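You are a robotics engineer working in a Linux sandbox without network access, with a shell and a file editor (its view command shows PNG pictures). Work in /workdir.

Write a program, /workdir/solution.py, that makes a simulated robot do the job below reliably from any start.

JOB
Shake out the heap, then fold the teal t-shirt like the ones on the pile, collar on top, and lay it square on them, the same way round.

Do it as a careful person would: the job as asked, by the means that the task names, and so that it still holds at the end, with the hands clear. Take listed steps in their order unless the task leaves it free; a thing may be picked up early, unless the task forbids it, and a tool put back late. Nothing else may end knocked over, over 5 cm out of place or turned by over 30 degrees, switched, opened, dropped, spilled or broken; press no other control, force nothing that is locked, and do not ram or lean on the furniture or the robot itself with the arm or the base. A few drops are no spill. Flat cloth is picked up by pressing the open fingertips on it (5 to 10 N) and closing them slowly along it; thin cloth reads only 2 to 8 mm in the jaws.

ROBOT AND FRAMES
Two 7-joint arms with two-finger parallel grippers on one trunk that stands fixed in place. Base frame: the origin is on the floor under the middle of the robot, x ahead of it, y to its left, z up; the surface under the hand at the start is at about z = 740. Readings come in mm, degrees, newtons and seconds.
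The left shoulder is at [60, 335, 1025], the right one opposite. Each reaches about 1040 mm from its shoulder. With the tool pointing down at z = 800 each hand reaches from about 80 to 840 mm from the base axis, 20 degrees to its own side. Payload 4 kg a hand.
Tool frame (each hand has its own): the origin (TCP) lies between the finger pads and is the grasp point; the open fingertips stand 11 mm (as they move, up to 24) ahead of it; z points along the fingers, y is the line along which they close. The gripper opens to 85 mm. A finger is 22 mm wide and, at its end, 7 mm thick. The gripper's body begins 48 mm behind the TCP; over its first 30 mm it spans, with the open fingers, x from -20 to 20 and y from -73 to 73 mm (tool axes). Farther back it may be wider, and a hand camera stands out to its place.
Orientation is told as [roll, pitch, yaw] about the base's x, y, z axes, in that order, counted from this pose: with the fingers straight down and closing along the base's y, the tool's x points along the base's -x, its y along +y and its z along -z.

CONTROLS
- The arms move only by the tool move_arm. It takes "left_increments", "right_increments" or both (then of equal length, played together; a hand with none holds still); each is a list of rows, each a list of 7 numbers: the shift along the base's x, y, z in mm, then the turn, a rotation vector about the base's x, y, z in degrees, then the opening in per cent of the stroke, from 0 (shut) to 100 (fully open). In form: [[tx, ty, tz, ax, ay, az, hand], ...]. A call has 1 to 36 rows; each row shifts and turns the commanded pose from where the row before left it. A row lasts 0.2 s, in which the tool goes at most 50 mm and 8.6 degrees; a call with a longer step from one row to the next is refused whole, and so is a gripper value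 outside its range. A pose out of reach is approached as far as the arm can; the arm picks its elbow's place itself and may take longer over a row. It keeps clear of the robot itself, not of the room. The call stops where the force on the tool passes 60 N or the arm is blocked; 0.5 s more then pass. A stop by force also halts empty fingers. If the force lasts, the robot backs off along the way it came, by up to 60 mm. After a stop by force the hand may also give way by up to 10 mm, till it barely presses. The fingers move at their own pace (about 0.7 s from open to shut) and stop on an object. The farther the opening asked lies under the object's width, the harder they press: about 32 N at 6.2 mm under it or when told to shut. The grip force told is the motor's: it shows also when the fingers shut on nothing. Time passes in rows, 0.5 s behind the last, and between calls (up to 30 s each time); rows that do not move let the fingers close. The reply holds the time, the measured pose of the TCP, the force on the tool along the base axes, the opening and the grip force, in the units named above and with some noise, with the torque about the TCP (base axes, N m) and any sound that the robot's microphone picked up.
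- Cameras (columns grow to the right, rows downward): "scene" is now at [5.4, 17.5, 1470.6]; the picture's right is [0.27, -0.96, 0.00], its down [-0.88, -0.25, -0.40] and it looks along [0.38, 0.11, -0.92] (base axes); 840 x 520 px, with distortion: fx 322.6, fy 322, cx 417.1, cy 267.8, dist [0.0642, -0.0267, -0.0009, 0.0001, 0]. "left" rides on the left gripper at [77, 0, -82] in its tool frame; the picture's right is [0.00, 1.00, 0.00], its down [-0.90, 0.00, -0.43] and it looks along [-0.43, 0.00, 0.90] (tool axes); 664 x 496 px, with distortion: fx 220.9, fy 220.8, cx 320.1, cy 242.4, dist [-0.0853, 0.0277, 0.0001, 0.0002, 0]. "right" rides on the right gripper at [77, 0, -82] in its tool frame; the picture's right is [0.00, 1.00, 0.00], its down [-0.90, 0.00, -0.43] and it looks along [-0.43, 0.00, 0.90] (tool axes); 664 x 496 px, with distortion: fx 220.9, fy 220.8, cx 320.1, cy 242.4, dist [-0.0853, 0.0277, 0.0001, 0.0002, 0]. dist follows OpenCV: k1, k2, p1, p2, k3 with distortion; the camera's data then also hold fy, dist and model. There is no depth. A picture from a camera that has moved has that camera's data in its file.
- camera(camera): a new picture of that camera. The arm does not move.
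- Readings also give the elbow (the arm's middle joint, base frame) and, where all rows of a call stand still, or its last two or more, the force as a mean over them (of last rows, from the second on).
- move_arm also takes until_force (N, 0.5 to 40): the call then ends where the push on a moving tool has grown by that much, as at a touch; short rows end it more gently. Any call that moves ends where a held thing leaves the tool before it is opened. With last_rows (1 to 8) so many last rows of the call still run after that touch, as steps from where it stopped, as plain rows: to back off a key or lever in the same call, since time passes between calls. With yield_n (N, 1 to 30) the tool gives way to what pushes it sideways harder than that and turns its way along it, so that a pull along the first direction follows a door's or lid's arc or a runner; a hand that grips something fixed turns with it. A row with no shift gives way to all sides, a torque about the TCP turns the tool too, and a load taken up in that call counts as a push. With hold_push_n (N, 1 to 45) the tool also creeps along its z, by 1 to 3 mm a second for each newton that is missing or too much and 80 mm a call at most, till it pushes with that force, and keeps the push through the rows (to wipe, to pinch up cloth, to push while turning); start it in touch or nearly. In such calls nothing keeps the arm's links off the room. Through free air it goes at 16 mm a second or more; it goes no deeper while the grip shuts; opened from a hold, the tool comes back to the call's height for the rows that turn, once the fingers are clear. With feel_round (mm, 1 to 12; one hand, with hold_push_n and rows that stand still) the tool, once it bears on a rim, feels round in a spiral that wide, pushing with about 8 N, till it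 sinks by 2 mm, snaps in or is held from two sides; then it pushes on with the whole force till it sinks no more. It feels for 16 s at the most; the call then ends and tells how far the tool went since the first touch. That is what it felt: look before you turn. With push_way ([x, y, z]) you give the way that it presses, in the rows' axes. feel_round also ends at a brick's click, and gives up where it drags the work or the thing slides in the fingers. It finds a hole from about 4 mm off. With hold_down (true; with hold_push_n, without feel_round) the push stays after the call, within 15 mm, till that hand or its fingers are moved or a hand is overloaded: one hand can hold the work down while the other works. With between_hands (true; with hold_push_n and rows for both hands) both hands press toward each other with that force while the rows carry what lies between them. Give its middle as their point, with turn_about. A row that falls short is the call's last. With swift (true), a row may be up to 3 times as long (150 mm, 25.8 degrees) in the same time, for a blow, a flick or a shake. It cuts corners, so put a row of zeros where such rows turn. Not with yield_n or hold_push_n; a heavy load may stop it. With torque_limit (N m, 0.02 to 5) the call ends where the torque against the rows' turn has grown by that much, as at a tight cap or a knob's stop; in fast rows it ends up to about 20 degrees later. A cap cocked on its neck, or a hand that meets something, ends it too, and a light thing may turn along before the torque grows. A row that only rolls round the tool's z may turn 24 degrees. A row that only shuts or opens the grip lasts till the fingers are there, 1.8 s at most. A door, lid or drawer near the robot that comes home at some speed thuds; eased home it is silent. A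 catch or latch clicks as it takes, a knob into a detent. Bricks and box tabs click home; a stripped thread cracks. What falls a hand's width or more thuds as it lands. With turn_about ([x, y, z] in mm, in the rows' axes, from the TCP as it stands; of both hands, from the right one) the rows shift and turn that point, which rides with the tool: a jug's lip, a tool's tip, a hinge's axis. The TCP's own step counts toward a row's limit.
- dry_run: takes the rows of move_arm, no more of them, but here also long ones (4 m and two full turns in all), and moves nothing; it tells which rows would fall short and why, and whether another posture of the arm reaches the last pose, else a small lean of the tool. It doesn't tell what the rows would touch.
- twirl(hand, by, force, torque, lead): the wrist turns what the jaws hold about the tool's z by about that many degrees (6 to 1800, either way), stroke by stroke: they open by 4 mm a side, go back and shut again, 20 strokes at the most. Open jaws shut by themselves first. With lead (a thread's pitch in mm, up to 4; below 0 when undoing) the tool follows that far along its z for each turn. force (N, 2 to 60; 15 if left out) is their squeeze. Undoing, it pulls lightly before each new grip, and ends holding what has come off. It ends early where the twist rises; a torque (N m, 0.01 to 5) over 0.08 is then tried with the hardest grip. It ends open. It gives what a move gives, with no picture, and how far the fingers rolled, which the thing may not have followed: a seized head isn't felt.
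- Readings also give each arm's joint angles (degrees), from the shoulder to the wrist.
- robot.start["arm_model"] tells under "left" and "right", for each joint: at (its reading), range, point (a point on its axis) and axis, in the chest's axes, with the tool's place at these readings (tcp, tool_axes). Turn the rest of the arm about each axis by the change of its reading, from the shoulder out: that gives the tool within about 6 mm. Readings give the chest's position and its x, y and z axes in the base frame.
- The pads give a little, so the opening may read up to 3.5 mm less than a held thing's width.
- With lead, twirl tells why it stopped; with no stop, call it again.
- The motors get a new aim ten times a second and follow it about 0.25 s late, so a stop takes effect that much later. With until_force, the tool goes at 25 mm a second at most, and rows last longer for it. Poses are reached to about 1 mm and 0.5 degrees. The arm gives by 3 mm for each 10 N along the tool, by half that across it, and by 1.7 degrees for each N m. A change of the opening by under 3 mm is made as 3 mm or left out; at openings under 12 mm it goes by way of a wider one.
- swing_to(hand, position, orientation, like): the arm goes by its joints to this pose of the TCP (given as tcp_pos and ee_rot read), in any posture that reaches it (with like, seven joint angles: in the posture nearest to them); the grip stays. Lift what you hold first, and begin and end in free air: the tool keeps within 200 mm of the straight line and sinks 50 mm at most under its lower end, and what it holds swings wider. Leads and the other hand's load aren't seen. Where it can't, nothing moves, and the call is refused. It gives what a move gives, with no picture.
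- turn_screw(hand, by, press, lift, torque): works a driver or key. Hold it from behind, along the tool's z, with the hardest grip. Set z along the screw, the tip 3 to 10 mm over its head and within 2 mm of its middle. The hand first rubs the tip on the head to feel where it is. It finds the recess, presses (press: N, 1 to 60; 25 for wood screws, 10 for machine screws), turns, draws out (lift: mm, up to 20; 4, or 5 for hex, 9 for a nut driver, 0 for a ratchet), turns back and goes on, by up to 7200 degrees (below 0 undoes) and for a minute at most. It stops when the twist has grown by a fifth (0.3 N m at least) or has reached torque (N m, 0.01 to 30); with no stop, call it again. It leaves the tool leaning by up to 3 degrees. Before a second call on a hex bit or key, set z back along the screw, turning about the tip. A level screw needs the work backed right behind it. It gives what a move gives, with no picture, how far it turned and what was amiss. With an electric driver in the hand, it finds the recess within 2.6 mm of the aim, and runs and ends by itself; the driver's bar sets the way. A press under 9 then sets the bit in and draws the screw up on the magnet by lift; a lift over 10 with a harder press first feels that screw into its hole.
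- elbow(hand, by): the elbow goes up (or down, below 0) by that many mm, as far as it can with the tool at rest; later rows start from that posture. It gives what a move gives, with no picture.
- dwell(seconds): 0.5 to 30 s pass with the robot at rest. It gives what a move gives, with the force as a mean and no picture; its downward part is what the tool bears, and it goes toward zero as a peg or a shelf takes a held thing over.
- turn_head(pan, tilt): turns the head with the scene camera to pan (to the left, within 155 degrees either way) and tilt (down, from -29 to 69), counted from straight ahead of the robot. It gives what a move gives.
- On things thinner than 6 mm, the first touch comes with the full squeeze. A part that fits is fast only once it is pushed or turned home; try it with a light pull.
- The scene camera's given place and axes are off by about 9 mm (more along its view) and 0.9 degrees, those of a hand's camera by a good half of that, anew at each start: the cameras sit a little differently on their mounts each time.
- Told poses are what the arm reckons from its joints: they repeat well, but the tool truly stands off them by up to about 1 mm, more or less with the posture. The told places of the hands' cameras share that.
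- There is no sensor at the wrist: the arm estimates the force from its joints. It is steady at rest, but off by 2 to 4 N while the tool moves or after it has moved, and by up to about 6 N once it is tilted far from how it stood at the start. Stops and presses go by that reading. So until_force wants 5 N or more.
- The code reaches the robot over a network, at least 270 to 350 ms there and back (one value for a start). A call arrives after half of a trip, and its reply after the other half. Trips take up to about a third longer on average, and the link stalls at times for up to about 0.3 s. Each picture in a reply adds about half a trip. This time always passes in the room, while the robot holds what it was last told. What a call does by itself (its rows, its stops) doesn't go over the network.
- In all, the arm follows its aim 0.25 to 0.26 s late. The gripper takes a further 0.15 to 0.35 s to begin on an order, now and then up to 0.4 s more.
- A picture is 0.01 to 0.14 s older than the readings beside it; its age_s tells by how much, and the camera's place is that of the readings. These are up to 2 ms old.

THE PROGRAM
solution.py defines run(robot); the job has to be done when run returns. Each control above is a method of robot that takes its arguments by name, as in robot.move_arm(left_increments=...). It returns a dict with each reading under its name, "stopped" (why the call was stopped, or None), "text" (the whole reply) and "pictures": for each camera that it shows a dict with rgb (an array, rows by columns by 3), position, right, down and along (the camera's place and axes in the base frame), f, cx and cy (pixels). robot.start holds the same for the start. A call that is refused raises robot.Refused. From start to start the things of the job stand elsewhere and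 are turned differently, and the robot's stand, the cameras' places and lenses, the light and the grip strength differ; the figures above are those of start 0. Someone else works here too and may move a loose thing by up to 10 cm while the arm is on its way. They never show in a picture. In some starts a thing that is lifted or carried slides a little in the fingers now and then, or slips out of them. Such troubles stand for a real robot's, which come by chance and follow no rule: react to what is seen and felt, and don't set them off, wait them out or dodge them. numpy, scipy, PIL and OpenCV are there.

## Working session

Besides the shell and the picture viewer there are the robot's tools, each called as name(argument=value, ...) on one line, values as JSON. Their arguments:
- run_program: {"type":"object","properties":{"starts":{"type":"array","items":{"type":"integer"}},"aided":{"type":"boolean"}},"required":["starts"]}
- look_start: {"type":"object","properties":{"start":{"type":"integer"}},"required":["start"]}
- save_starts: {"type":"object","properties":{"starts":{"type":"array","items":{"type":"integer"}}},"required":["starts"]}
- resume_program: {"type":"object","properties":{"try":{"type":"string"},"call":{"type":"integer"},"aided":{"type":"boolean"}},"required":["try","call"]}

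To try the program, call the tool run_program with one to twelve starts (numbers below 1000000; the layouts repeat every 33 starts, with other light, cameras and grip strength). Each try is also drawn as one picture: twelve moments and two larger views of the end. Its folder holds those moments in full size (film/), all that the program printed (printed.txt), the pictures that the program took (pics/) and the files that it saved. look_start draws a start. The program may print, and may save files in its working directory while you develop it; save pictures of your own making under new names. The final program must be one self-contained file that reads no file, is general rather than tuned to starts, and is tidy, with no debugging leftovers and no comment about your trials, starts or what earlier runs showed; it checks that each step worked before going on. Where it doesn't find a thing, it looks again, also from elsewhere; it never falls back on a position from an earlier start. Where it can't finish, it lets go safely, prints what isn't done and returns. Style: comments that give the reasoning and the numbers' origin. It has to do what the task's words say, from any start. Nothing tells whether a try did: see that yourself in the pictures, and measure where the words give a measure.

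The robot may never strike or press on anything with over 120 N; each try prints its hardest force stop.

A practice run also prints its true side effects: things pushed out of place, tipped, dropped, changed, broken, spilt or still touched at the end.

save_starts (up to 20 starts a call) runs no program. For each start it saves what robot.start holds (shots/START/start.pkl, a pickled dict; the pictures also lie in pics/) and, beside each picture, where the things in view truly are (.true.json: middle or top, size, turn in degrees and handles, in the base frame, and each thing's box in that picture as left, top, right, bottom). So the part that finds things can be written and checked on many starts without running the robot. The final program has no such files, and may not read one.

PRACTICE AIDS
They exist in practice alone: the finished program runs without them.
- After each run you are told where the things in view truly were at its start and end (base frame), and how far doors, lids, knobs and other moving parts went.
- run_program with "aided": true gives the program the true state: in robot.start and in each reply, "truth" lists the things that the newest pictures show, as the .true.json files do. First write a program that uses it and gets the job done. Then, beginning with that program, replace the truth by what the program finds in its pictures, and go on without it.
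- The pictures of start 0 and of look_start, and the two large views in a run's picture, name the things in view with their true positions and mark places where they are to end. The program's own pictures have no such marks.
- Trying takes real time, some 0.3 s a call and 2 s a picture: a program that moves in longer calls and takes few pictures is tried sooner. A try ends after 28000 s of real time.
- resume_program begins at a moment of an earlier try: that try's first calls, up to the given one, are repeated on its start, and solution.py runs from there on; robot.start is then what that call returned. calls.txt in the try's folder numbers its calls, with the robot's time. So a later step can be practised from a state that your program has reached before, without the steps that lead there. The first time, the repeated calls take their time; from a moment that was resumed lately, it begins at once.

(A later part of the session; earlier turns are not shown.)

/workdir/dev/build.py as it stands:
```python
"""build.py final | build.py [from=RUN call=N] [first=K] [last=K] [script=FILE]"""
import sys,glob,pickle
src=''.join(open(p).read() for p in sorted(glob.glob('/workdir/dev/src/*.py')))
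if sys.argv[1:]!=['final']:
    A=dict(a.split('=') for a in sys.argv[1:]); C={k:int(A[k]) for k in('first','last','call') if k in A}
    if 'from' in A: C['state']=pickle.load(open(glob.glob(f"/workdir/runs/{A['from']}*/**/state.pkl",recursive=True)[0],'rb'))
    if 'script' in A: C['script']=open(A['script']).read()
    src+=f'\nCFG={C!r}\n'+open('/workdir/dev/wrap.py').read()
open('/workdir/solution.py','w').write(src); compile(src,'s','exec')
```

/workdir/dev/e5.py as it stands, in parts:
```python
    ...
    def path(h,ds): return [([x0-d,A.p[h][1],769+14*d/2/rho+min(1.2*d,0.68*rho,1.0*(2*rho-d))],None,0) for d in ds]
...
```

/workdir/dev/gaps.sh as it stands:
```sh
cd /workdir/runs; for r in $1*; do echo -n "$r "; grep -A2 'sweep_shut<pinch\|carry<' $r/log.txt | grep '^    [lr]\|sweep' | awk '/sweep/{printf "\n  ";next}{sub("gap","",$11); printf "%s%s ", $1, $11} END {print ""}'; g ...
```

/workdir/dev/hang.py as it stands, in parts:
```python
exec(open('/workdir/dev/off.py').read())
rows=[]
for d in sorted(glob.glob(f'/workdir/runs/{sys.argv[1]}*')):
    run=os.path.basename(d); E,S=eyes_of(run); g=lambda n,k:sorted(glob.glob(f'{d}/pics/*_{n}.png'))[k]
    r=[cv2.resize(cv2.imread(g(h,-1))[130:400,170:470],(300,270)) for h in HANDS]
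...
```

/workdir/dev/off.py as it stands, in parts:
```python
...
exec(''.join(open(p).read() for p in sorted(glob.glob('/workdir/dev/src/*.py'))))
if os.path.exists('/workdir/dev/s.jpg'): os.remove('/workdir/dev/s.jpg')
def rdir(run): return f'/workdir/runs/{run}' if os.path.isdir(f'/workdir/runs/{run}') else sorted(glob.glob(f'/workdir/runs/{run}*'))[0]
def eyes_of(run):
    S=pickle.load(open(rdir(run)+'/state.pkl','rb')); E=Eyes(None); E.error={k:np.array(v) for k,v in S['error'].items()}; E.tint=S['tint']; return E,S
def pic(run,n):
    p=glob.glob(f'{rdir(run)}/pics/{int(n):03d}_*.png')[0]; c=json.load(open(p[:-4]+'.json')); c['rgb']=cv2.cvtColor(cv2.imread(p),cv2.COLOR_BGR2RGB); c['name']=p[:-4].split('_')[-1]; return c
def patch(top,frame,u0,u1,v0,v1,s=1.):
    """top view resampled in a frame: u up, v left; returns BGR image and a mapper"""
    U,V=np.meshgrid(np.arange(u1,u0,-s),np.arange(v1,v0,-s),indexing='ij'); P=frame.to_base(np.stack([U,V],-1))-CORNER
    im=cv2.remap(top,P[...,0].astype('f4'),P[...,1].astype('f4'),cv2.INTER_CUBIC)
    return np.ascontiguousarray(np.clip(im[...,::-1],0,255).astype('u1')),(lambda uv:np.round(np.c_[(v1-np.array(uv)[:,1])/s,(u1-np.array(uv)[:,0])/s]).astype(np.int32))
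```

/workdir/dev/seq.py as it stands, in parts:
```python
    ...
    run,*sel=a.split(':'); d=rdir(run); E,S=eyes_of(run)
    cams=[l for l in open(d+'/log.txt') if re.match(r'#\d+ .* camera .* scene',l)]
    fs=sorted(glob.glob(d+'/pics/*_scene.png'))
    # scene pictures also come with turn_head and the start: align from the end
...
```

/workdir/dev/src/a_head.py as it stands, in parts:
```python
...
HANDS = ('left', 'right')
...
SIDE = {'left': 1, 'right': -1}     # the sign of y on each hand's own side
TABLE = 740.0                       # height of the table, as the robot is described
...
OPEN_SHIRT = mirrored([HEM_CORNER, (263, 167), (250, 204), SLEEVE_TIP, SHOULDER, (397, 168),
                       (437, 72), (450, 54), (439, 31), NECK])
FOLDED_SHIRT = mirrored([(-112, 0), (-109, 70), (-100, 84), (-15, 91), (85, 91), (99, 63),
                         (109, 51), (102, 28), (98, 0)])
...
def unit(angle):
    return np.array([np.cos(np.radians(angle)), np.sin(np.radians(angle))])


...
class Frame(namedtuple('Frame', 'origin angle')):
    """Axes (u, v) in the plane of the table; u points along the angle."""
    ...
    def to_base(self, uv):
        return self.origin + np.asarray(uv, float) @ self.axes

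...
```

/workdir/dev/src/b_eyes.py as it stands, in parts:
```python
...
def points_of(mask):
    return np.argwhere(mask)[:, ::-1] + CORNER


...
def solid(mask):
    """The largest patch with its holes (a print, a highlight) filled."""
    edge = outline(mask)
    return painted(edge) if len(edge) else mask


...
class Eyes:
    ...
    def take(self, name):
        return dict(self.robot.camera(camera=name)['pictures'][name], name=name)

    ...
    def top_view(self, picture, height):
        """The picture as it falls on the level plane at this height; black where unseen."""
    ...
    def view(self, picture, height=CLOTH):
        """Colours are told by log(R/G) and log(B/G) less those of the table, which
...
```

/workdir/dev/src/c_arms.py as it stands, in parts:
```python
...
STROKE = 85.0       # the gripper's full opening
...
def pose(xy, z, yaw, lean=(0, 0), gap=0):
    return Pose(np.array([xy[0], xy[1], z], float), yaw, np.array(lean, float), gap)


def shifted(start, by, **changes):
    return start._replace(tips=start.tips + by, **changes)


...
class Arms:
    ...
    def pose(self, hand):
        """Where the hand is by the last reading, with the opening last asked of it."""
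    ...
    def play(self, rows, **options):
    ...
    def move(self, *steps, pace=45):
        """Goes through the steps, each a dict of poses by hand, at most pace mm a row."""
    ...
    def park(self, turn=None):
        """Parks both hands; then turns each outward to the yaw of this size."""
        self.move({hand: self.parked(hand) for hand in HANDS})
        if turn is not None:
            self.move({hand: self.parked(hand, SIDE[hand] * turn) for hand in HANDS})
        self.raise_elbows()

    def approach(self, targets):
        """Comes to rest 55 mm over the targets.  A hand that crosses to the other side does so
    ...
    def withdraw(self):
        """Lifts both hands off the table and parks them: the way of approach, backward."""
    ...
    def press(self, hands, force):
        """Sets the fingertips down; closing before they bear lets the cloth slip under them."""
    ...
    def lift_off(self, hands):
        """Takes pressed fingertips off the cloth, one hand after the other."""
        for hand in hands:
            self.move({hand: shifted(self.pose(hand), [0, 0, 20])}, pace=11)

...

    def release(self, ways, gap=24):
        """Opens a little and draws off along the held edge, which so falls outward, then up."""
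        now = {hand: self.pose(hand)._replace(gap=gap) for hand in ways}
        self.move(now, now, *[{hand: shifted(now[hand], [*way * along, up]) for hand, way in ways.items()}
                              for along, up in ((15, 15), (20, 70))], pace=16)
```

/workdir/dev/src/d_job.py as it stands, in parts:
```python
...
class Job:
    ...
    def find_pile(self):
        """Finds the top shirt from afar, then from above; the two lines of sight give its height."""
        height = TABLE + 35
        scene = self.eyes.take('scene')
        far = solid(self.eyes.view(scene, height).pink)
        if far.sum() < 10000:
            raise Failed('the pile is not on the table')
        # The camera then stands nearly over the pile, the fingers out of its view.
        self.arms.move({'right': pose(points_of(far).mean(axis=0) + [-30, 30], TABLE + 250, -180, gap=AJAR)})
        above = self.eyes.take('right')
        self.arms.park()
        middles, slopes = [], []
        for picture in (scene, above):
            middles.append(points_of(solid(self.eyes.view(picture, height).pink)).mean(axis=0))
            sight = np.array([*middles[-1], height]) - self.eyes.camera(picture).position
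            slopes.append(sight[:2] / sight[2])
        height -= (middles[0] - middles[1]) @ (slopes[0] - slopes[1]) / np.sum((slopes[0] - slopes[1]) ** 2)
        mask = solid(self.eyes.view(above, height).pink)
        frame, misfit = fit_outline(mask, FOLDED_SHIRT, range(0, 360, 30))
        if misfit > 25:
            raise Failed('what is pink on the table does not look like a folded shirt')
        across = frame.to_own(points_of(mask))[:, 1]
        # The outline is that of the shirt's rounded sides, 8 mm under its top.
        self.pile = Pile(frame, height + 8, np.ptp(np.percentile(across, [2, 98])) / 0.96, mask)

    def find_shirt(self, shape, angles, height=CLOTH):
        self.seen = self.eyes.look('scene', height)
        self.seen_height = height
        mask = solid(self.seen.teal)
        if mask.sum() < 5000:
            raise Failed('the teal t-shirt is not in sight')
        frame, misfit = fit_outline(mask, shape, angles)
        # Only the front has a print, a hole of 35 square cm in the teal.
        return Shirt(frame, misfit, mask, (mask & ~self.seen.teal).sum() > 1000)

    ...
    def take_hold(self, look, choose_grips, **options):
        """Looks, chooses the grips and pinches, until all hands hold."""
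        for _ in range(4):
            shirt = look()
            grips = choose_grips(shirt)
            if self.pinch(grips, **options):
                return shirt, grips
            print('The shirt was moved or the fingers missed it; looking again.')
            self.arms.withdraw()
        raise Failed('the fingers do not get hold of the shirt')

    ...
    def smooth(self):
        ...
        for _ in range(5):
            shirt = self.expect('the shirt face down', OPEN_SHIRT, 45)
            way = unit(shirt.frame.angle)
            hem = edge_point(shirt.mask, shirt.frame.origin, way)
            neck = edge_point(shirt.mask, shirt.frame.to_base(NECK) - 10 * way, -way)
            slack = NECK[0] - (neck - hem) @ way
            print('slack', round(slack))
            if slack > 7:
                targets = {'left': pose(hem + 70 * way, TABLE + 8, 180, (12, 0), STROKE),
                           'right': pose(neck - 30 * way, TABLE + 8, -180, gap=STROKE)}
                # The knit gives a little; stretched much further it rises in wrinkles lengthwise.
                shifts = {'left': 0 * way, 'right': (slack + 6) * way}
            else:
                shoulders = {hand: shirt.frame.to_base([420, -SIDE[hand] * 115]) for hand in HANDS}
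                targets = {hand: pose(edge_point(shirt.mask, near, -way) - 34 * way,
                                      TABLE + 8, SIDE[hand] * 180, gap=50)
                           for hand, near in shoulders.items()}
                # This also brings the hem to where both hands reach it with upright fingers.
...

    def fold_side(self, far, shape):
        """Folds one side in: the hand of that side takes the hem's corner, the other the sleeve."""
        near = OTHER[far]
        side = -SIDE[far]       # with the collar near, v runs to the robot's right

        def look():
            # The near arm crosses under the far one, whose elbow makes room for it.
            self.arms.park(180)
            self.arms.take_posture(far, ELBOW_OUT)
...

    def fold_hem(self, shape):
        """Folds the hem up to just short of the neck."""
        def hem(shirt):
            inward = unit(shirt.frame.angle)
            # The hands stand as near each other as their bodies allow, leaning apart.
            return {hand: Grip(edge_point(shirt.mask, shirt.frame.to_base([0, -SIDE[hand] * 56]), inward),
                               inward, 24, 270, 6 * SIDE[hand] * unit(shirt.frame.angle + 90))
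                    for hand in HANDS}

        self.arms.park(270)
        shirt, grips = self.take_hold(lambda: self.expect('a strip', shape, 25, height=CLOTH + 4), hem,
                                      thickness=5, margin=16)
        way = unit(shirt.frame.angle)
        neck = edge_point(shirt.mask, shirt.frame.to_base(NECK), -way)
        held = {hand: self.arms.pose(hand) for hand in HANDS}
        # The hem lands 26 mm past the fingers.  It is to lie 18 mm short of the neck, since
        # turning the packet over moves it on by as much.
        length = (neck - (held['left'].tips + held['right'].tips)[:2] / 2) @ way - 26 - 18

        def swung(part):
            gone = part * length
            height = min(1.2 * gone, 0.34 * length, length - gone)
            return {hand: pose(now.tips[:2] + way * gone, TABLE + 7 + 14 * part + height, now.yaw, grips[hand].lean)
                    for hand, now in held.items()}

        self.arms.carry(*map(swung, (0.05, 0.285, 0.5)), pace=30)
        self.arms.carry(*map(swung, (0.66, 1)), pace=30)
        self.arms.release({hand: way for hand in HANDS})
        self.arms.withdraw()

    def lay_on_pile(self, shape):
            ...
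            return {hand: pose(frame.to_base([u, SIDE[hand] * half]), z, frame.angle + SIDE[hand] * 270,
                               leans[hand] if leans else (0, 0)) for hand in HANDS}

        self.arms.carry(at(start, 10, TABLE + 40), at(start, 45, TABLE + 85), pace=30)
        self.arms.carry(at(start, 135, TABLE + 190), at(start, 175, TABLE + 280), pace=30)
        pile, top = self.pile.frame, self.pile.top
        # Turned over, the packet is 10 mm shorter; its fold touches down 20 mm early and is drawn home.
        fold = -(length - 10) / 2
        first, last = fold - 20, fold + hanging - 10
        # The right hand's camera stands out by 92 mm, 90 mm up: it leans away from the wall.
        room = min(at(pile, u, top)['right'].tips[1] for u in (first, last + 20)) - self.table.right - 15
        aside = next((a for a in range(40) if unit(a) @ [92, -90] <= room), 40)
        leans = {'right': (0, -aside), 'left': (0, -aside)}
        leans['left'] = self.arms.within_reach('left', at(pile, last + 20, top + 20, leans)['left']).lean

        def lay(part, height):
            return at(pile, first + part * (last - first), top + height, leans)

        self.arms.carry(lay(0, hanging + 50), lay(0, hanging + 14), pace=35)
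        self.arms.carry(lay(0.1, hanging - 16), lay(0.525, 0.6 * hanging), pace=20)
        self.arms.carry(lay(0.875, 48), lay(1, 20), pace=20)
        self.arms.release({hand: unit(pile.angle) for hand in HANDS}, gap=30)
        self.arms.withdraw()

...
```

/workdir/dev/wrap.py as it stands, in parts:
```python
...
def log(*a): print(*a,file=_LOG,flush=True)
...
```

```bash
cd /workdir/dev; grep -A2 'press<' /workdir/runs/034_start1/log.txt | tail -12 | cut -c1-120; cat > fin.py <<'E'
"""fin.py RUNGLOB : per run: strip, packet (top views) and the end from the right camera and the scene camera"""
exec(open('/workdir/dev/off.py').read())
import re
rows=[]
for d in sorted(sum([glob.glob(f'/workdir/runs/{a}*') for a in sys.argv[1:]],[])):
    run=os.path.basename(d); E,S=eyes_of(run); T=open(d+'/log.txt').read()
    if 'lay_on_pile done' not in T: continue
    cams=[l for l in T.split('\n') if re.match(r'#\d+ .* camera .* scene',l)]
    fs=sorted(glob.glob(d+'/pics/*_scene.png'))[-len(cams):]; num=lambda l:int(l.split()[0][1:])
    r=[]
    for step,w,h in(('fold_side',300,480),('fold_hem',300,300)):
        m=re.findall(step+r' done at call (\d+)',T); L=[f for l,f in zip(cams,fs) if 'find_shirt' in l and num(l)>(int(m[-1]) if m else 0)]
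        if step=='fold_side' and 'fold_hem done' not in T: continue
        c=pic(run,os.path.basename(L[0])[:3]); k=solid(E.view(c,750).teal); s=h/380
        im,mp=patch(E.top_view(c,750),Frame(points_of(k).mean(0),0),-h/2,h/2,-w/2,w/2,s); r.append(cv2.resize(im,(int(w/s),380)))
    F=Frame(np.array(S['pile'][0]),S['pile'][1]); last=lambda n:pic(run,os.path.basename(sorted(glob.glob(f'{d}/pics/*_{n}.png'))[-1])[:3])
    im,mp=patch(E.top_view(last('right'),798),F,-160,160,-150,150,320/380); cv2.polylines(im,[mp(FOLDED_SHIRT)],True,(0,0,255),1); r.append(cv2.resize(im,(356,380)))
    im,mp=patch(E.top_view(last('scene'),785),F,-170,170,-160,160,340/380); r.append(cv2.resize(im,(358,380)))
    im=(255*(np.hstack(r)/255.)**.75).astype('u1'); cv2.putText(im,run,(5,20),0,.6,(0,0,255),2); rows.append(im)
W=max(r.shape[1] for r in rows); cv2.imwrite('/workdir/dev/s.jpg',np.vstack([np.pad(r,((0,0),(0,W-r.shape[1]),(0,0))) for r in rows]),[1,88])
E
python3 fin.py 034; sh gaps.sh 034
```

```text
#64 123s 218r move_arm press<set_down<smooth   
    l p[649, 66, 764] r[0, 12, 180] f[-2, -2, 1] gap85.2 gf0 j[27, 55, 1, 74, 7, 40, -31] el[369, 178, 1267] 
    r p[331, 66, 767] r[0, 0, 180] f[1, 1, 3] gap84.8 gf0 j[61, 44, 9, 100, -10, 37, -47] el[207, -77, 1327]
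#65 125s 221r move_arm press<set_down<smooth   
    l p[649, 66, 757] r[0, 12, 180] f[0, -2, 0] gap85.2 gf0 j[27, 56, 1, 74, 7, 40, -31] el[372, 177, 1262] 
    r p[331, 66, 763] r[0, 0, 180] f[2, 0, 1] gap84.8 gf0 j[61, 44, 8, 100, -10, 37, -47] el[208, -75, 1325]
#66 126s 225r move_arm press<set_down<smooth   
    l p[651, 66, 754] r[0, 12, 180] f[1, -1, 8] gap85.5 gf0 j[27, 56, 1, 74, 7, 39, -31] el[374, 177, 1260] 
    r p[331, 66, 758] r[0, 0, 180] f[0, -1, 2] gap84.8 gf0 j[61, 45, 8, 100, -10, 36, -47] el[210, -72, 1322]
#67 128s 231r move_arm press<set_down<smooth   
    l p[652, 66, 754] r[0, 12, 180] f[0, -1, 7] gap85.2 gf0 j[27, 56, 1, 74, 7, 39, -31] el[374, 177, 1259] 
    r p[331, 66, 754] r[0, 0, 180] f[1, 0, 3] gap84.8 gf0 j[61, 45, 8, 100, -10, 36, -47] el[211, -71, 1320]
034_start0 
  l2.7 r3.1 l2.7 r3.1 l2.4 r3.1 l2.4 r3.1 l2.4 r3.1 
  l3.1 r2.4 l2.7 r2.4 l2.7 r2.4 
  l4.1 r2.7 l4.1 r2.7 l4.1 r2.7 
  l5.4 r6.5 l3.1 r3.1 l3.1 r3.1 
  l7.1 r7.1 l4.4 r6.5 l4.4 r6.5 l4.4 r6.5 l4.4 r6.5 l4.4 r7.1 
3 12 12 9 6 6 6 
034_start1 
  l4.0 r2.8 l3.5 r2.8 l3.2 r2.8 l3.2 r2.8 l3.2 r2.8 
2 17 
034_start25 
  l4.9 r4.1 l4.3 r4.1 l4.1 r3.5 l4.1 r3.5 l2.9 r3.5 
  l2.3 r2.3 l2.3 r2.3 l2.3 r2.3 
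  l2.3 r3.2 l2.0 r3.2 l2.0 r3.2 
  l4.9 r4.3 l4.1 r4.1 l4.1 r4.1 
  l8.1 r6.1 l6.4 r4.9 l6.4 r4.9 l4.3 r4.9 l4.3 r4.9 l4.3 r4.9 
3 10 10 6 5 4 6 
034_start30 
  l4.3 r4.3 l4.3 r4.3 l4.3 r3.1 l3.1 r2.7 l2.7 r2.7 
  l2.0 r2.3 l2.0 r2.3 l2.0 r2.3 
  l2.7 r2.7 l2.7 r2.7 l2.7 r2.7 
  l4.7 r5.9 l3.1 r3.1 l3.1 r3.1 
  l6.6 r7.0 l5.1 r5.9 l5.1 r5.9 l5.1 r5.9 l5.1 r5.9 l5.9 r7.0 
2 10 5 6 5 7 
```

View /workdir/dev/s.jpg

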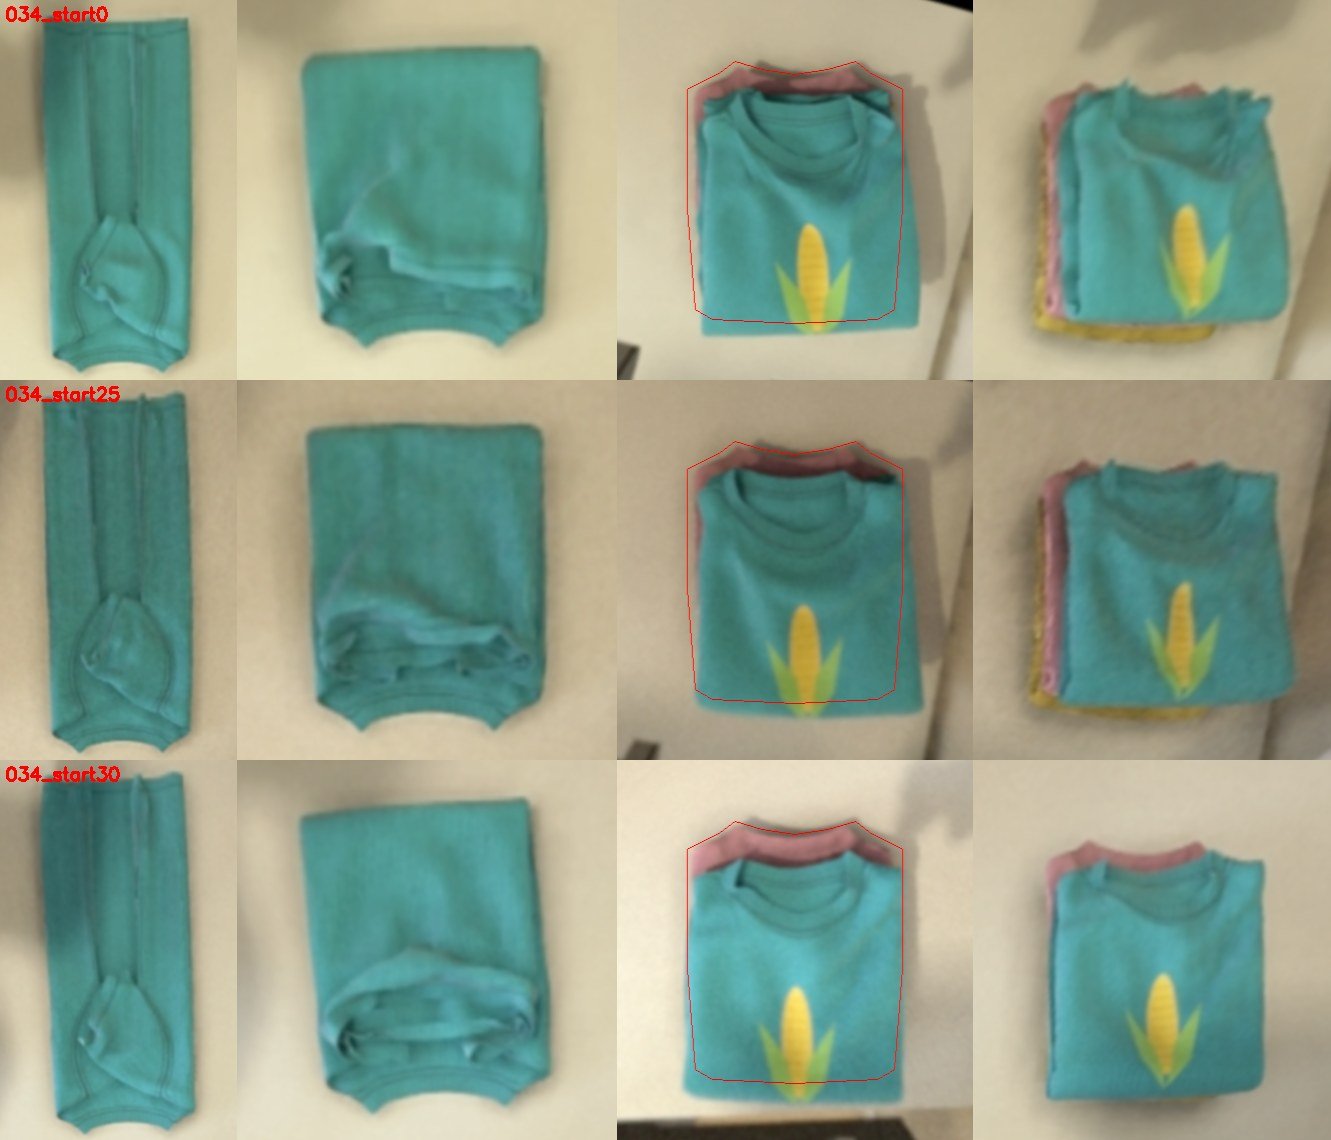

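```bash
cd /workdir/dev; for r in 034_start30 034_start0 034_start25; do echo $r; awk '/fold_side done/{n++} n>=2' ../runs/$r/log.txt | grep -A2 'find_shirt\|sweep_shut\|carry<lay\|carry<fold_hem\|run scene\|_final' | grep -v '^--\|move_arm\|elbow\|right  ' | sed 's/ j\[.*//; s/camera take<[a-z_<]*//' | cut -c1-170 | awk 'NR<=26'; done | head -64; python3 - <<'E'
import cv2,glob,numpy as np
ims=[]
for r in('034_start30','034_start0','034_start25'):
    f=sorted(glob.glob(f'/workdir/runs/{r}/pics/*_right.png'))[-1]; im=cv2.imread(f)[40:280,200:440]; ims.append(cv2.resize((255*(im/255.)**.8).astype('u1'),(600,600),interpolation=cv2.INTER_CUBIC))
cv2.imwrite('s.jpg',np.hstack(ims))
E
```

```text
034_start30
#121 0s 417r  scene  [[686, 101, 756], [684, 24, 762], [353, 97, 766], [361, 10, 755]] neck [263, 47, 742] c [462, 54, 747] top 766.0 open 0.54
   shirt [695, 66] -177.6 misfit 5 area 79741 up False
    l p[670, 121, 769] r[0, -6, -88] f[3, -2, 6] gap4.7 gf3
    r p[675, 9, 769] r[0, -6, 93] f[4, -2, 7] gap5.9 gf4
    l p[483, 114, 895] r[0, -6, -88] f[0, -3, -1] gap3.1 gf29
    r p[488, 0, 894] r[0, -6, 92] f[2, 0, -1] gap3.1 gf29
    l p[302, 105, 783] r[0, -6, -88] f[1, -1, 2] gap3.1 gf29
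    r p[307, -7, 782] r[0, -6, 92] f[2, -1, 1] gap3.1 gf29
#137 0s 515r  scene  [[278, 79, 747], [275, 19, 755], [337, 101, 753], [353, 8, 751]] neck [256, 46, 742] c [374, 53, 752] top 789.0 open 0.28
   shirt [692, 84] -174.8 misfit 7 area 41599 up False
    l p[283, 112, 771] r[5, -1, -85] f[-4, -2, 8] gap6.6 gf9
    r p[295, -16, 771] r[-6, 0, 95] f[-2, -1, 10] gap7.0 gf7
    l p[332, 117, 843] r[0, 0, -85] f[-1, -2, -1] gap5.1 gf4
    r p[343, -13, 844] r[0, 0, 95] f[0, -1, -1] gap5.9 gf4
    l p[460, 127, 1041] r[0, 0, -85] f[0, -2, -2] gap5.1 gf3
    r p[472, 0, 1041] r[0, 0, 96] f[2, 0, -1] gap5.9 gf4
    l p[242, -268, 994] r[3, -4, -92] f[0, -1, 0] gap5.1 gf3
    r p[239, -396, 994] r[0, 0, 88] f[1, -2, 0] gap5.9 gf4
    l p[345, -272, 907] r[2, -4, -92] f[-2, -2, 0] gap5.1 gf4
    r p[341, -402, 906] r[0, 0, 88] f[2, -2, 0] gap5.9 gf5
    l p[437, -275, 818] r[3, -4, -92] f[-1, -1, 2] gap5.9 gf5
    r p[433, -404, 818] r[0, 0, 88] f[0, -1, 5] gap7.0 gf7
    l p[500, 191, 1063] r[0, 0, -92] f[0, -2, -2] gap35.9 gf0
    r p[500, -190, 1062] r[0, 0, 88] f[2, -2, 0] gap35.9 gf0
    l p[500, 191, 1061] r[0, 0, 180] f[0, -1, -1] gap35.5 gf0
    r p[500, -190, 1062] r[0, 0, -180] f[2, -1, 0] gap35.9 gf0
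034_start0
#137 0s 406r  scene  [[687, 64, 752], [683, -5, 750], [349, 67, 763], [360, -19, 758]] neck [261, 15, 742] c [459, 19, 747] top 766.0 open 0.54
   shirt [693, 23] -179.2 misfit 6 area 79649 up False
    l p[670, 80, 769] r[0, -6, -89] f[1, 1, 6] gap5.4 gf6
    r p[672, -33, 769] r[-1, -6, 91] f[4, 1, 7] gap6.5 gf5
    l p[484, 78, 897] r[0, -6, -89] f[0, 0, 0] gap3.1 gf32
    r p[484, -36, 894] r[0, -6, 91] f[1, 2, -1] gap3.1 gf32
    l p[302, 75, 782] r[0, -6, -89] f[0, 0, 2] gap3.1 gf32
    r p[304, -38, 783] r[0, -6, 91] f[2, 1, 0] gap3.1 gf31
#153 0s 486r  scene  [[274, 54, 749], [275, -4, 745], [342, 67, 753], [357, -22, 754]] neck [261, 13, 742] c [375, 18, 752] top 783.0 open 0.27
   shirt [696, 32] -177.8 misfit 6 area 41027 up False
    l p[292, 81, 771] r[5, 0, -88] f[-2, 1, 9] gap7.1 gf10
    r p[298, -46, 771] r[-6, -1, 92] f[-2, 2, 9] gap7.1 gf18
    l p[341, 84, 844] r[0, 0, -88] f[0, 1, 0] gap4.4 gf32
    r p[345, -46, 843] r[0, 0, 92] f[1, 1, -2] gap6.5 gf15
    l p[469, 87, 1042] r[0, 0, -88] f[0, 1, 0] gap4.4 gf32
    r p[474, -40, 1042] r[0, 0, 92] f[0, 0, -3] gap6.5 gf16
    l p[388, -362, 991] r[7, -25, -77] f[1, 0, 1] gap4.4 gf31
    r p[423, -490, 992] r[2, 7, 105] f[0, 1, 0] gap6.5 gf16
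    l p[483, -336, 905] r[7, -25, -77] f[0, 0, 1] gap4.4 gf31
    r p[520, -466, 908] r[2, 7, 105] f[2, 1, 0] gap6.5 gf16
    l p[569, -314, 818] r[7, -25, -77] f[-1, 3, 3] gap4.4 gf32
    r p[607, -442, 822] r[2, 7, 105] f[0, 2, 1] gap7.1 gf18
    l p[500, 190, 1062] r[0, 0, -75] f[0, -1, 0] gap36.4 gf0
    r p[500, -190, 1062] r[0, 0, 105] f[0, 1, -2] gap36.0 gf0
    l p[500, 190, 1062] r[0, 0, 180] f[0, 1, 0] gap36.4 gf0
    r p[500, -190, 1062] r[0, 0, 180] f[-1, 0, -1] gap36.0 gf0
034_start25
#142 0s 443r  scene  [[688, 46, 754], [686, -33, 761], [351, 41, 761], [360, -44, 755]] neck [261, -2, 742] c [461, 0, 747] top 765.0 open 0.55
   shirt [695, 6] -178.7 misfit 4 area 79238 up False
    l p[672, 61, 769] r[0, -6, -89] f[1, 1, 8] gap4.9 gf7
    r p[674, -52, 768] r[0, -6, 91] f[4, -3, 5] gap4.3 gf4
    l p[485, 58, 895] r[0, -6, -89] f[1, 0, 0] gap4.1 gf5
    r p[487, -56, 897] r[0, -6, 91] f[2, -1, -1] gap4.1 gf3
    l p[303, 53, 783] r[0, -6, -89] f[0, 1, 1] gap4.1 gf4
    r p[304, -60, 784] r[0, -6, 91] f[3, -2, 2] gap4.1 gf3
#159 0s 543r  scene  [[282, 28, 749], [287, -29, 749], [347, 43, 754], [359, -45, 751]] neck [262, -1, 742] c [381, -1, 752] top 783.0 open 0.28
```

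View /workdir/dev/s.jpg

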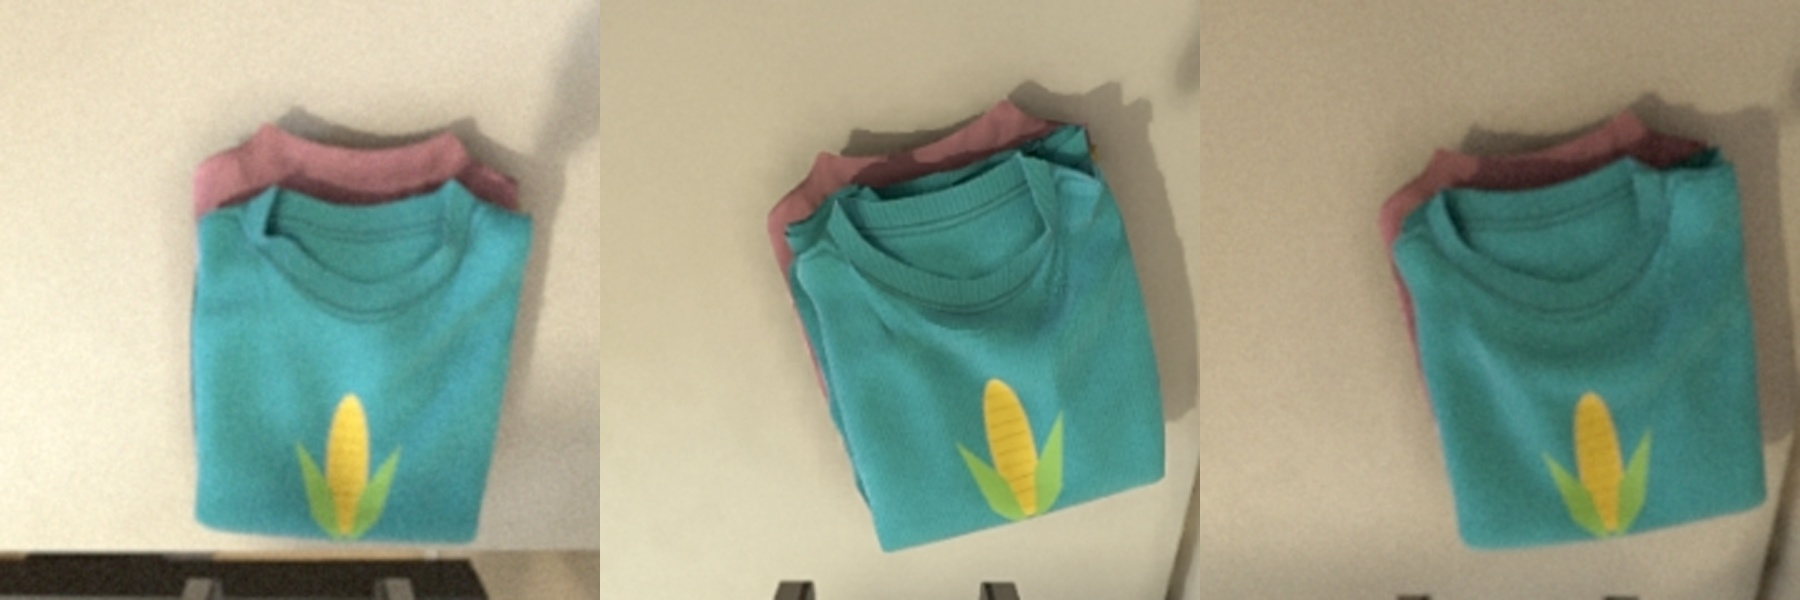

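```bash
cd /workdir/dev; grep 'carry<fold_hem\|carry<lay\|sweep_shut\|done at' ../runs/034_start30/log.txt | cut -c1-60 | tail -14; cat > x5.py <<'E'
A=j.arms; A.gap={h:0 for h in HANDS}; way=unit(-177.6)
j.eyes.take('left')
now={h:A.pose(h)._replace(gap=26) for h in HANDS}
A.move(now,now,now,pace=16); j.eyes.take('left')
A.move({h:shifted(now[h],[*way*25,2]) for h in HANDS},pace=10); j.eyes.take('left')
A.move({h:shifted(now[h],[*way*55,4]) for h in HANDS},pace=10); j.eyes.take('left')
A.move({h:shifted(now[h],[*way*60,60]) for h in HANDS},pace=20); j.eyes.take('left')
A.withdraw(); j.find_shirt(OPEN_SHIRT,[180])
E
cat > last.py <<'E'
"""last.py RUN cam count [x0 y0 x1 y1] : the last pictures of a hand camera + the last scene top view"""
exec(open('/workdir/dev/off.py').read())
run,cam,n=sys.argv[1],sys.argv[2],int(sys.argv[3]); x0,y0,x1,y1=map(int,sys.argv[4:8]) if len(sys.argv)>4 else(140,120,500,400)
ims=[cv2.resize(cv2.imread(f)[y0:y1,x0:x1],(514,400),interpolation=cv2.INTER_CUBIC) for f in sorted(glob.glob(f'{rdir(run)}/pics/*_{cam}.png'))[-n:]]
E,S=eyes_of(run); c=pic(run,os.path.basename(sorted(glob.glob(f'{rdir(run)}/pics/*_scene.png'))[-1])[:3]); k=solid(E.view(c,750).teal)
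im,mp=patch(E.top_view(c,750),Frame(points_of(k).mean(0),0),-150,150,-193,193,.75); ims.append(cv2.resize(im,(514,400)))
while len(ims)%3: ims.append(ims[0]*0)
cv2.imwrite('/workdir/dev/s.jpg',(255*(np.vstack([np.hstack(ims[i:i+3]) for i in range(0,len(ims),3)])/255.)**.75).astype('u1'))
E
python3 build.py from=034_start30 call=129 script=x5.py
```

```text
== fold_side done at call 94, 174s, 346r
#108 195s 378r move_arm sweep_shut<pinch<take_hold   
== fold_side done at call 116, 212s, 411r
#128 232s 454r move_arm sweep_shut<pinch<take_hold   
#129 234s 469r move_arm move<carry<fold_hem   
#130 238s 491r move_arm move<carry<fold_hem   
== fold_hem done at call 136, 248s, 513r
#145 263s 585r move_arm sweep_shut<pinch<take_hold   
#146 265s 599r move_arm move<carry<lay_on_pile   
#147 267s 617r move_arm move<carry<lay_on_pile   
#148 271s 642r move_arm move<carry<lay_on_pile   
#149 274s 656r move_arm move<carry<lay_on_pile   
#150 276s 672r move_arm move<carry<lay_on_pile   
== lay_on_pile done at call 156, 288s, 701r
```

```bash
cd /workdir/dev; python3 build.py from=034_start30 call=130 script=x5.py
```

```text
(no output)
```

resume_program(try="034_start30", call=130, aided=true)

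```text
start 30: the program ran to its end; ended at 256 s after 15 calls; force stops 0; side effects: none; picture: runs/035_start30/film.png
truly, at the start (base frame, mm): teal t-shirt middle [491.0, 48.0, 742.0], its own corners (two of the hem, then the upper outer ends) [[281.0, 241.0, 742.0], [242.0, -90.0, 742.0], [575.0, -216.0, 743.0], [634.0, 285.0, 743.0]], the middle of its top edge [693.0, 24.0, 742.0], 100% lying open; folded pink t-shirt middle [377.0, -336.0, 771.0], turned -93.0 degrees; folded yellow t-shirt middle [375.0, -348.0, 750.0], turned -96.0 degrees
truly, at the end (base frame, mm): teal t-shirt middle [373.0, 53.0, 752.0], its own corners (two of the hem, then the upper outer ends) [[278.0, 79.0, 747.0], [275.0, 19.0, 748.0], [337.0, 101.0, 754.0], [353.0, 8.0, 751.0]], the middle of its top edge [256.0, 46.0, 742.0], 28% lying open; folded pink t-shirt middle [377.0, -336.0, 771.0], turned -93.0 degrees; folded yellow t-shirt middle [375.0, -348.0, 750.0], turned -96.0 degrees
pile [377, -338] a-2.1 top774 w181 table [201, 827, 458, -590] 
right elbow min y -271.9
```

```bash
cd /workdir/dev; python3 last.py 035 left 5; grep camera ../runs/035*/log.txt | cut -d' ' -f6- | cut -c1-170
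```

```text
left  [[297, 81, 775], [302, 22, 774], [334, 101, 752], [352, 8, 750]] neck [256, 46, 742] c [372, 53, 752] top 783.0 open 0.27
left  [[282, 82, 763], [283, 21, 768], [338, 101, 753], [354, 8, 750]] neck [256, 46, 742] c [375, 53, 752] top 787.0 open 0.28
left  [[278, 79, 747], [275, 18, 749], [337, 101, 754], [353, 8, 751]] neck [256, 46, 742] c [373, 53, 752] top 788.0 open 0.28
left  [[278, 79, 747], [275, 19, 748], [337, 101, 754], [353, 8, 751]] neck [256, 46, 742] c [373, 53, 752] top 788.0 open 0.28
left  [[278, 79, 747], [275, 19, 748], [337, 101, 754], [353, 8, 751]] neck [256, 46, 742] c [373, 53, 752] top 788.0 open 0.28
scene  [[278, 79, 747], [275, 19, 748], [337, 101, 754], [353, 8, 751]] neck [256, 46, 742] c [373, 53, 752] top 788.0 open 0.28
```

View /workdir/dev/s.jpg

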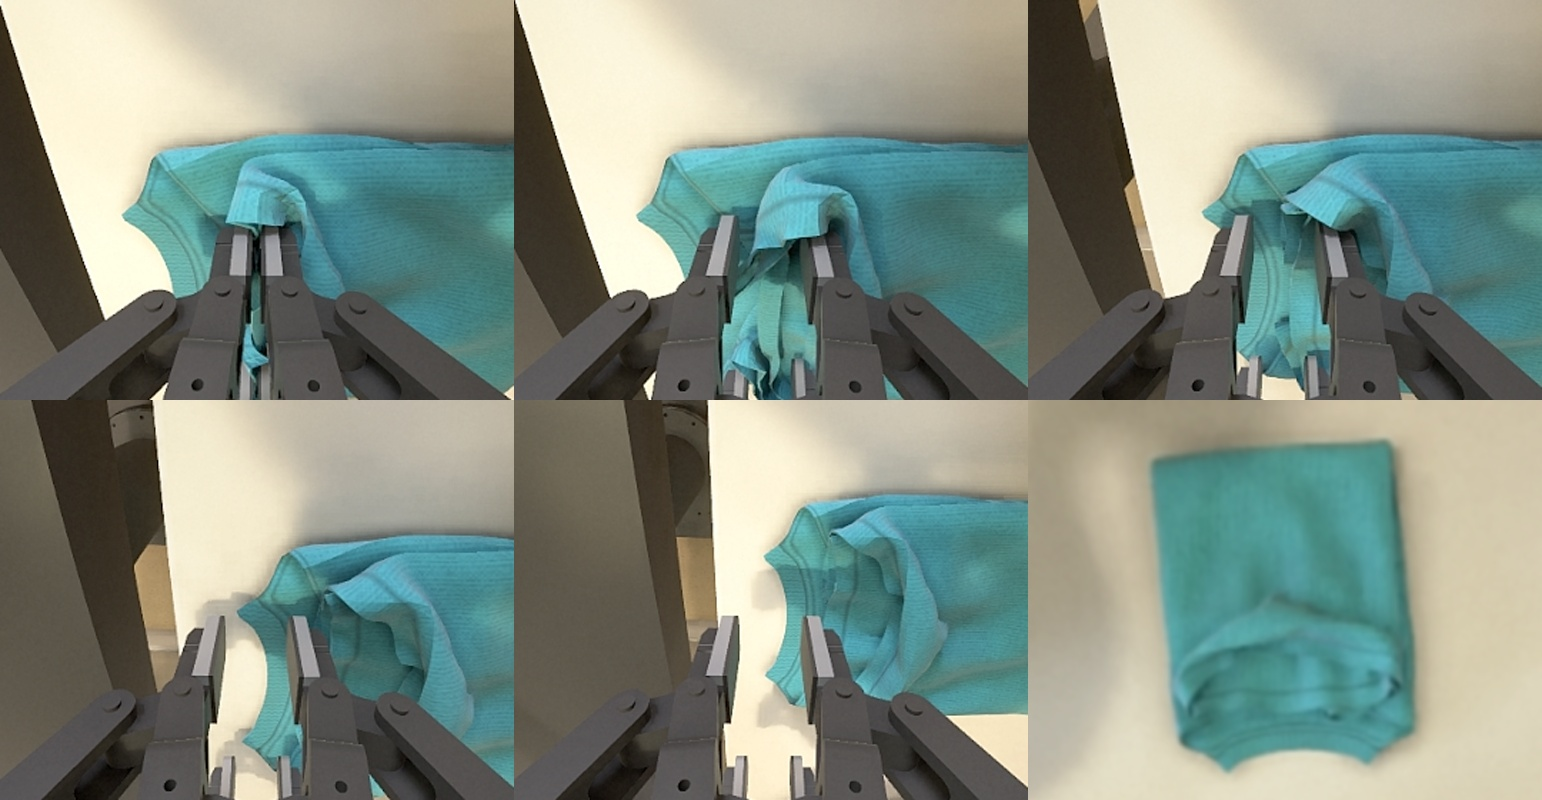

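```bash
cd /workdir/dev; python3 - <<'E'
p='src/d_job.py'; s=open(p).read()
s=s.replace("inward, 24, 270, 6 * SIDE[hand] * unit(shirt.frame.angle + 90))","inward, 38, 270, 6 * SIDE[hand] * unit(shirt.frame.angle + 90) + 3 * inward)")
s=s.replace("thickness=5, margin=16)","force=9, thickness=3, margin=16)").replace("@ way - 26 - 18","@ way - 38 - 20")
s=s.replace("""        self.arms.release({hand: way for hand in HANDS})""","""        self.eyes.take('left')
        self.arms.release({hand: way for hand in HANDS}, sweep=45)""")
s=s.replace("self.arms.release({hand: unit(pile.angle) for hand in HANDS}, gap=30)","self.eyes.take('right')\n        self.arms.release({hand: unit(pile.angle) for hand in HANDS}, gap=30, sweep=50)\n        self.eyes.take('right')")
s=s.replace("first, last = fold - 20, fold + hanging - 10","first, last = fold - 5, fold + hanging + 8")
s=s.replace("TABLE + 8, 180, (12, 0), STROKE)","TABLE + 6, 180, (12, 0), 66)").replace("TABLE + 8, -180, gap=STROKE)","TABLE + 6, -180, gap=66)")
open(p,'w').write(s)
p='src/c_arms.py'; s=open(p).read()
s=s.replace("        for _ in range(4):\n            self.play({hand: [[0] * 6","        for _ in range(7):\n            self.play({hand: [[0] * 6")
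a=s.index("    def release(self")
s=s[:a]+'''    def release(self, ways, gap=24, sweep=0):
        """Opens a little and draws off along the held edge, which so falls outward, then up.
        A thick edge stays hooked back until a finger has swept over it."""
        now = {hand: self.pose(hand)._replace(gap=gap) for hand in ways}
        self.move(now, now, *[{hand: shifted(now[hand], [*way * along, up]) for hand, way in ways.items()}
                              for along, up in ((sweep, 2), (sweep + 15, 15), (sweep + 20, 70))], pace=16)

'''
open(p,'w').write(s)
E
python3 build.py from=034_start30 call=116 first=4
```

```text
(no output)
```

resume_program(try="034_start30", call=116, aided=true)

```text
start 30: the program ran to its end; ended at 307 s after 52 calls; force stops 0; side effects: none; picture: runs/036_start30/film.png
truly, at the start (base frame, mm): teal t-shirt middle [491.0, 48.0, 742.0], its own corners (two of the hem, then the upper outer ends) [[281.0, 241.0, 742.0], [242.0, -90.0, 742.0], [575.0, -216.0, 743.0], [634.0, 285.0, 743.0]], the middle of its top edge [693.0, 24.0, 742.0], 100% lying open; folded pink t-shirt middle [377.0, -336.0, 771.0], turned -93.0 degrees; folded yellow t-shirt middle [375.0, -348.0, 750.0], turned -96.0 degrees
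truly, at the end (base frame, mm): teal t-shirt middle [368.0, -343.0, 794.0], its own corners (two of the hem, then the upper outer ends) [[474.0, -310.0, 792.0], [466.0, -367.0, 796.0], [371.0, -292.0, 791.0], [372.0, -393.0, 795.0]], the middle of its top edge [470.0, -341.0, 792.0], 27% lying open; folded pink t-shirt middle [377.0, -336.0, 771.0], turned -93.0 degrees; folded yellow t-shirt middle [375.0, -348.0, 750.0], turned -96.0 degrees
pile [377, -338] a-2.1 top774 w181 table [201, 827, 458, -590] 
== fold_hem done at call 137, 250s, 562r
== lay_on_pile done at call 158, 290s, 743r
right elbow min y -344.0
```

```bash
cd /workdir/dev; sh gaps.sh 036; grep camera ../runs/036*/log.txt | grep -v undist | cut -d' ' -f6- | cut -c1-170; python3 fin.py 036; cp s.jpg m0.jpg; python3 - <<'E'
import cv2,glob,numpy as np
a=cv2.imread('m0.jpg'); fs=sorted(glob.glob('/workdir/runs/036*/pics/*_left.png'))[-1:]+sorted(glob.glob('/workdir/runs/036*/pics/*_right.png'))[-3:-1]
b=np.hstack([cv2.resize(cv2.imread(f)[100:400,130:510],(a.shape[1]//3+1,350)) for f in fs])[:,:a.shape[1]]
cv2.imwrite('s.jpg',np.vstack([a,(255*(b/255.)**.75).astype('u1')]))
E
```

```text
036_start30 
  l5.9 r4.7 l3.9 r4.7 l3.9 r4.7 
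  l5.9 r6.2 l5.1 r5.9 l5.1 r5.9 l5.1 r5.9 l5.1 r5.9 l5.1 r6.2 
5 5 
scene  [[686, 101, 756], [684, 24, 762], [353, 97, 766], [361, 10, 755]] neck [263, 47, 742] c [462, 54, 747] top 766.0 open 0.54
left  [[318, 91, 780], [330, 15, 778], [339, 101, 750], [355, 6, 749]] neck [261, 47, 742] c [376, 50, 752] top 784.0 open 0.28
scene  [[272, 84, 747], [275, 19, 747], [342, 102, 751], [356, 6, 751]] neck [261, 47, 742] c [375, 50, 752] top 776.0 open 0.28
right  [[455, -303, 806], [453, -369, 803], [373, -292, 791], [373, -393, 796]] neck [451, -338, 809] c [368, -343, 794] top 818.0 open 0.25
right  [[474, -310, 792], [466, -367, 796], [371, -292, 791], [372, -393, 795]] neck [470, -341, 792] c [368, -343, 794] top 819.0 open 0.27
right  [[474, -310, 792], [466, -367, 796], [371, -292, 791], [372, -393, 795]] neck [470, -341, 792] c [368, -343, 794] top 819.0 open 0.27
scene  [[474, -310, 792], [466, -367, 796], [371, -292, 791], [372, -393, 795]] neck [470, -341, 792] c [368, -343, 794] top 819.0 open 0.27
```

View /workdir/dev/s.jpg

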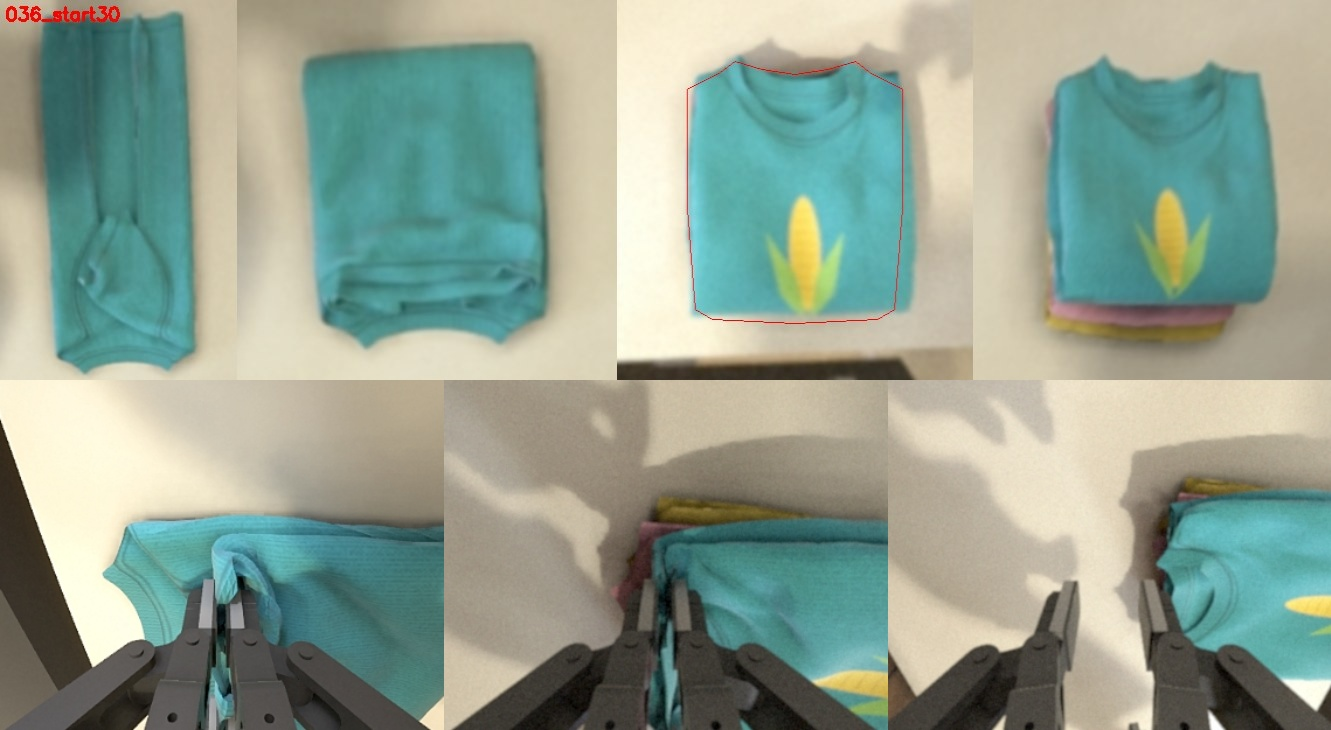

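```bash
cd /workdir/dev; cat > x6.py <<'E'
A=j.arms; F=j.pile.frame; C=F.origin
A.park(90)
A.move({'left':pose(C+[0,190],TABLE+60,90,(0,0),gap=85)}) if 0 else None
A.move({'left':pose(C+[0,140],TABLE+100,90,(0,0),gap=85)}); A.move({'left':pose(C+[0,140],TABLE+20,90,(0,-50),gap=85)}) if 0 else None
A.move({'left':pose(C+[0,270],TABLE+15,90,(0,0),gap=85)}); j.eyes.take('left')
A.move({'left':pose(C+[0,270],TABLE+150,90,(0,0),gap=85)}); A.park(0)
A.move({'right':pose(C+[240,0],TABLE+120,-180,(0,0),gap=85)}) if 0 else None
A.move({'right':pose(C+[260,0],TABLE+120,0,(0,0),gap=85)}); A.move({'right':pose(C+[260,0],TABLE+15,0,(0,0),gap=85)}); j.eyes.take('right')
A.move({'right':pose(C+[260,0],TABLE+150,0,(0,0),gap=85)}); A.park(180)
# press the fold and the middle
for u in(-85,-20):
    T={'left':pose(F.to_base([u,62]),826,180,gap=66),'right':pose(F.to_base([u,-62]),826,-180,gap=66)}
    T={'right':pose(F.to_base([u,0]),822,-180,gap=85)}
    A.approach(T); A.move(T); A.press(T,12); j.eyes.take('right'); A.lift_off(T); A.move({'right':shifted(T['right'],[0,0,60])}); j.eyes.take('right')
A.park(); j.eyes.take('scene')
E
python3 build.py from=036_start30 call=168 script=x6.py
```

```text
(no output)
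```

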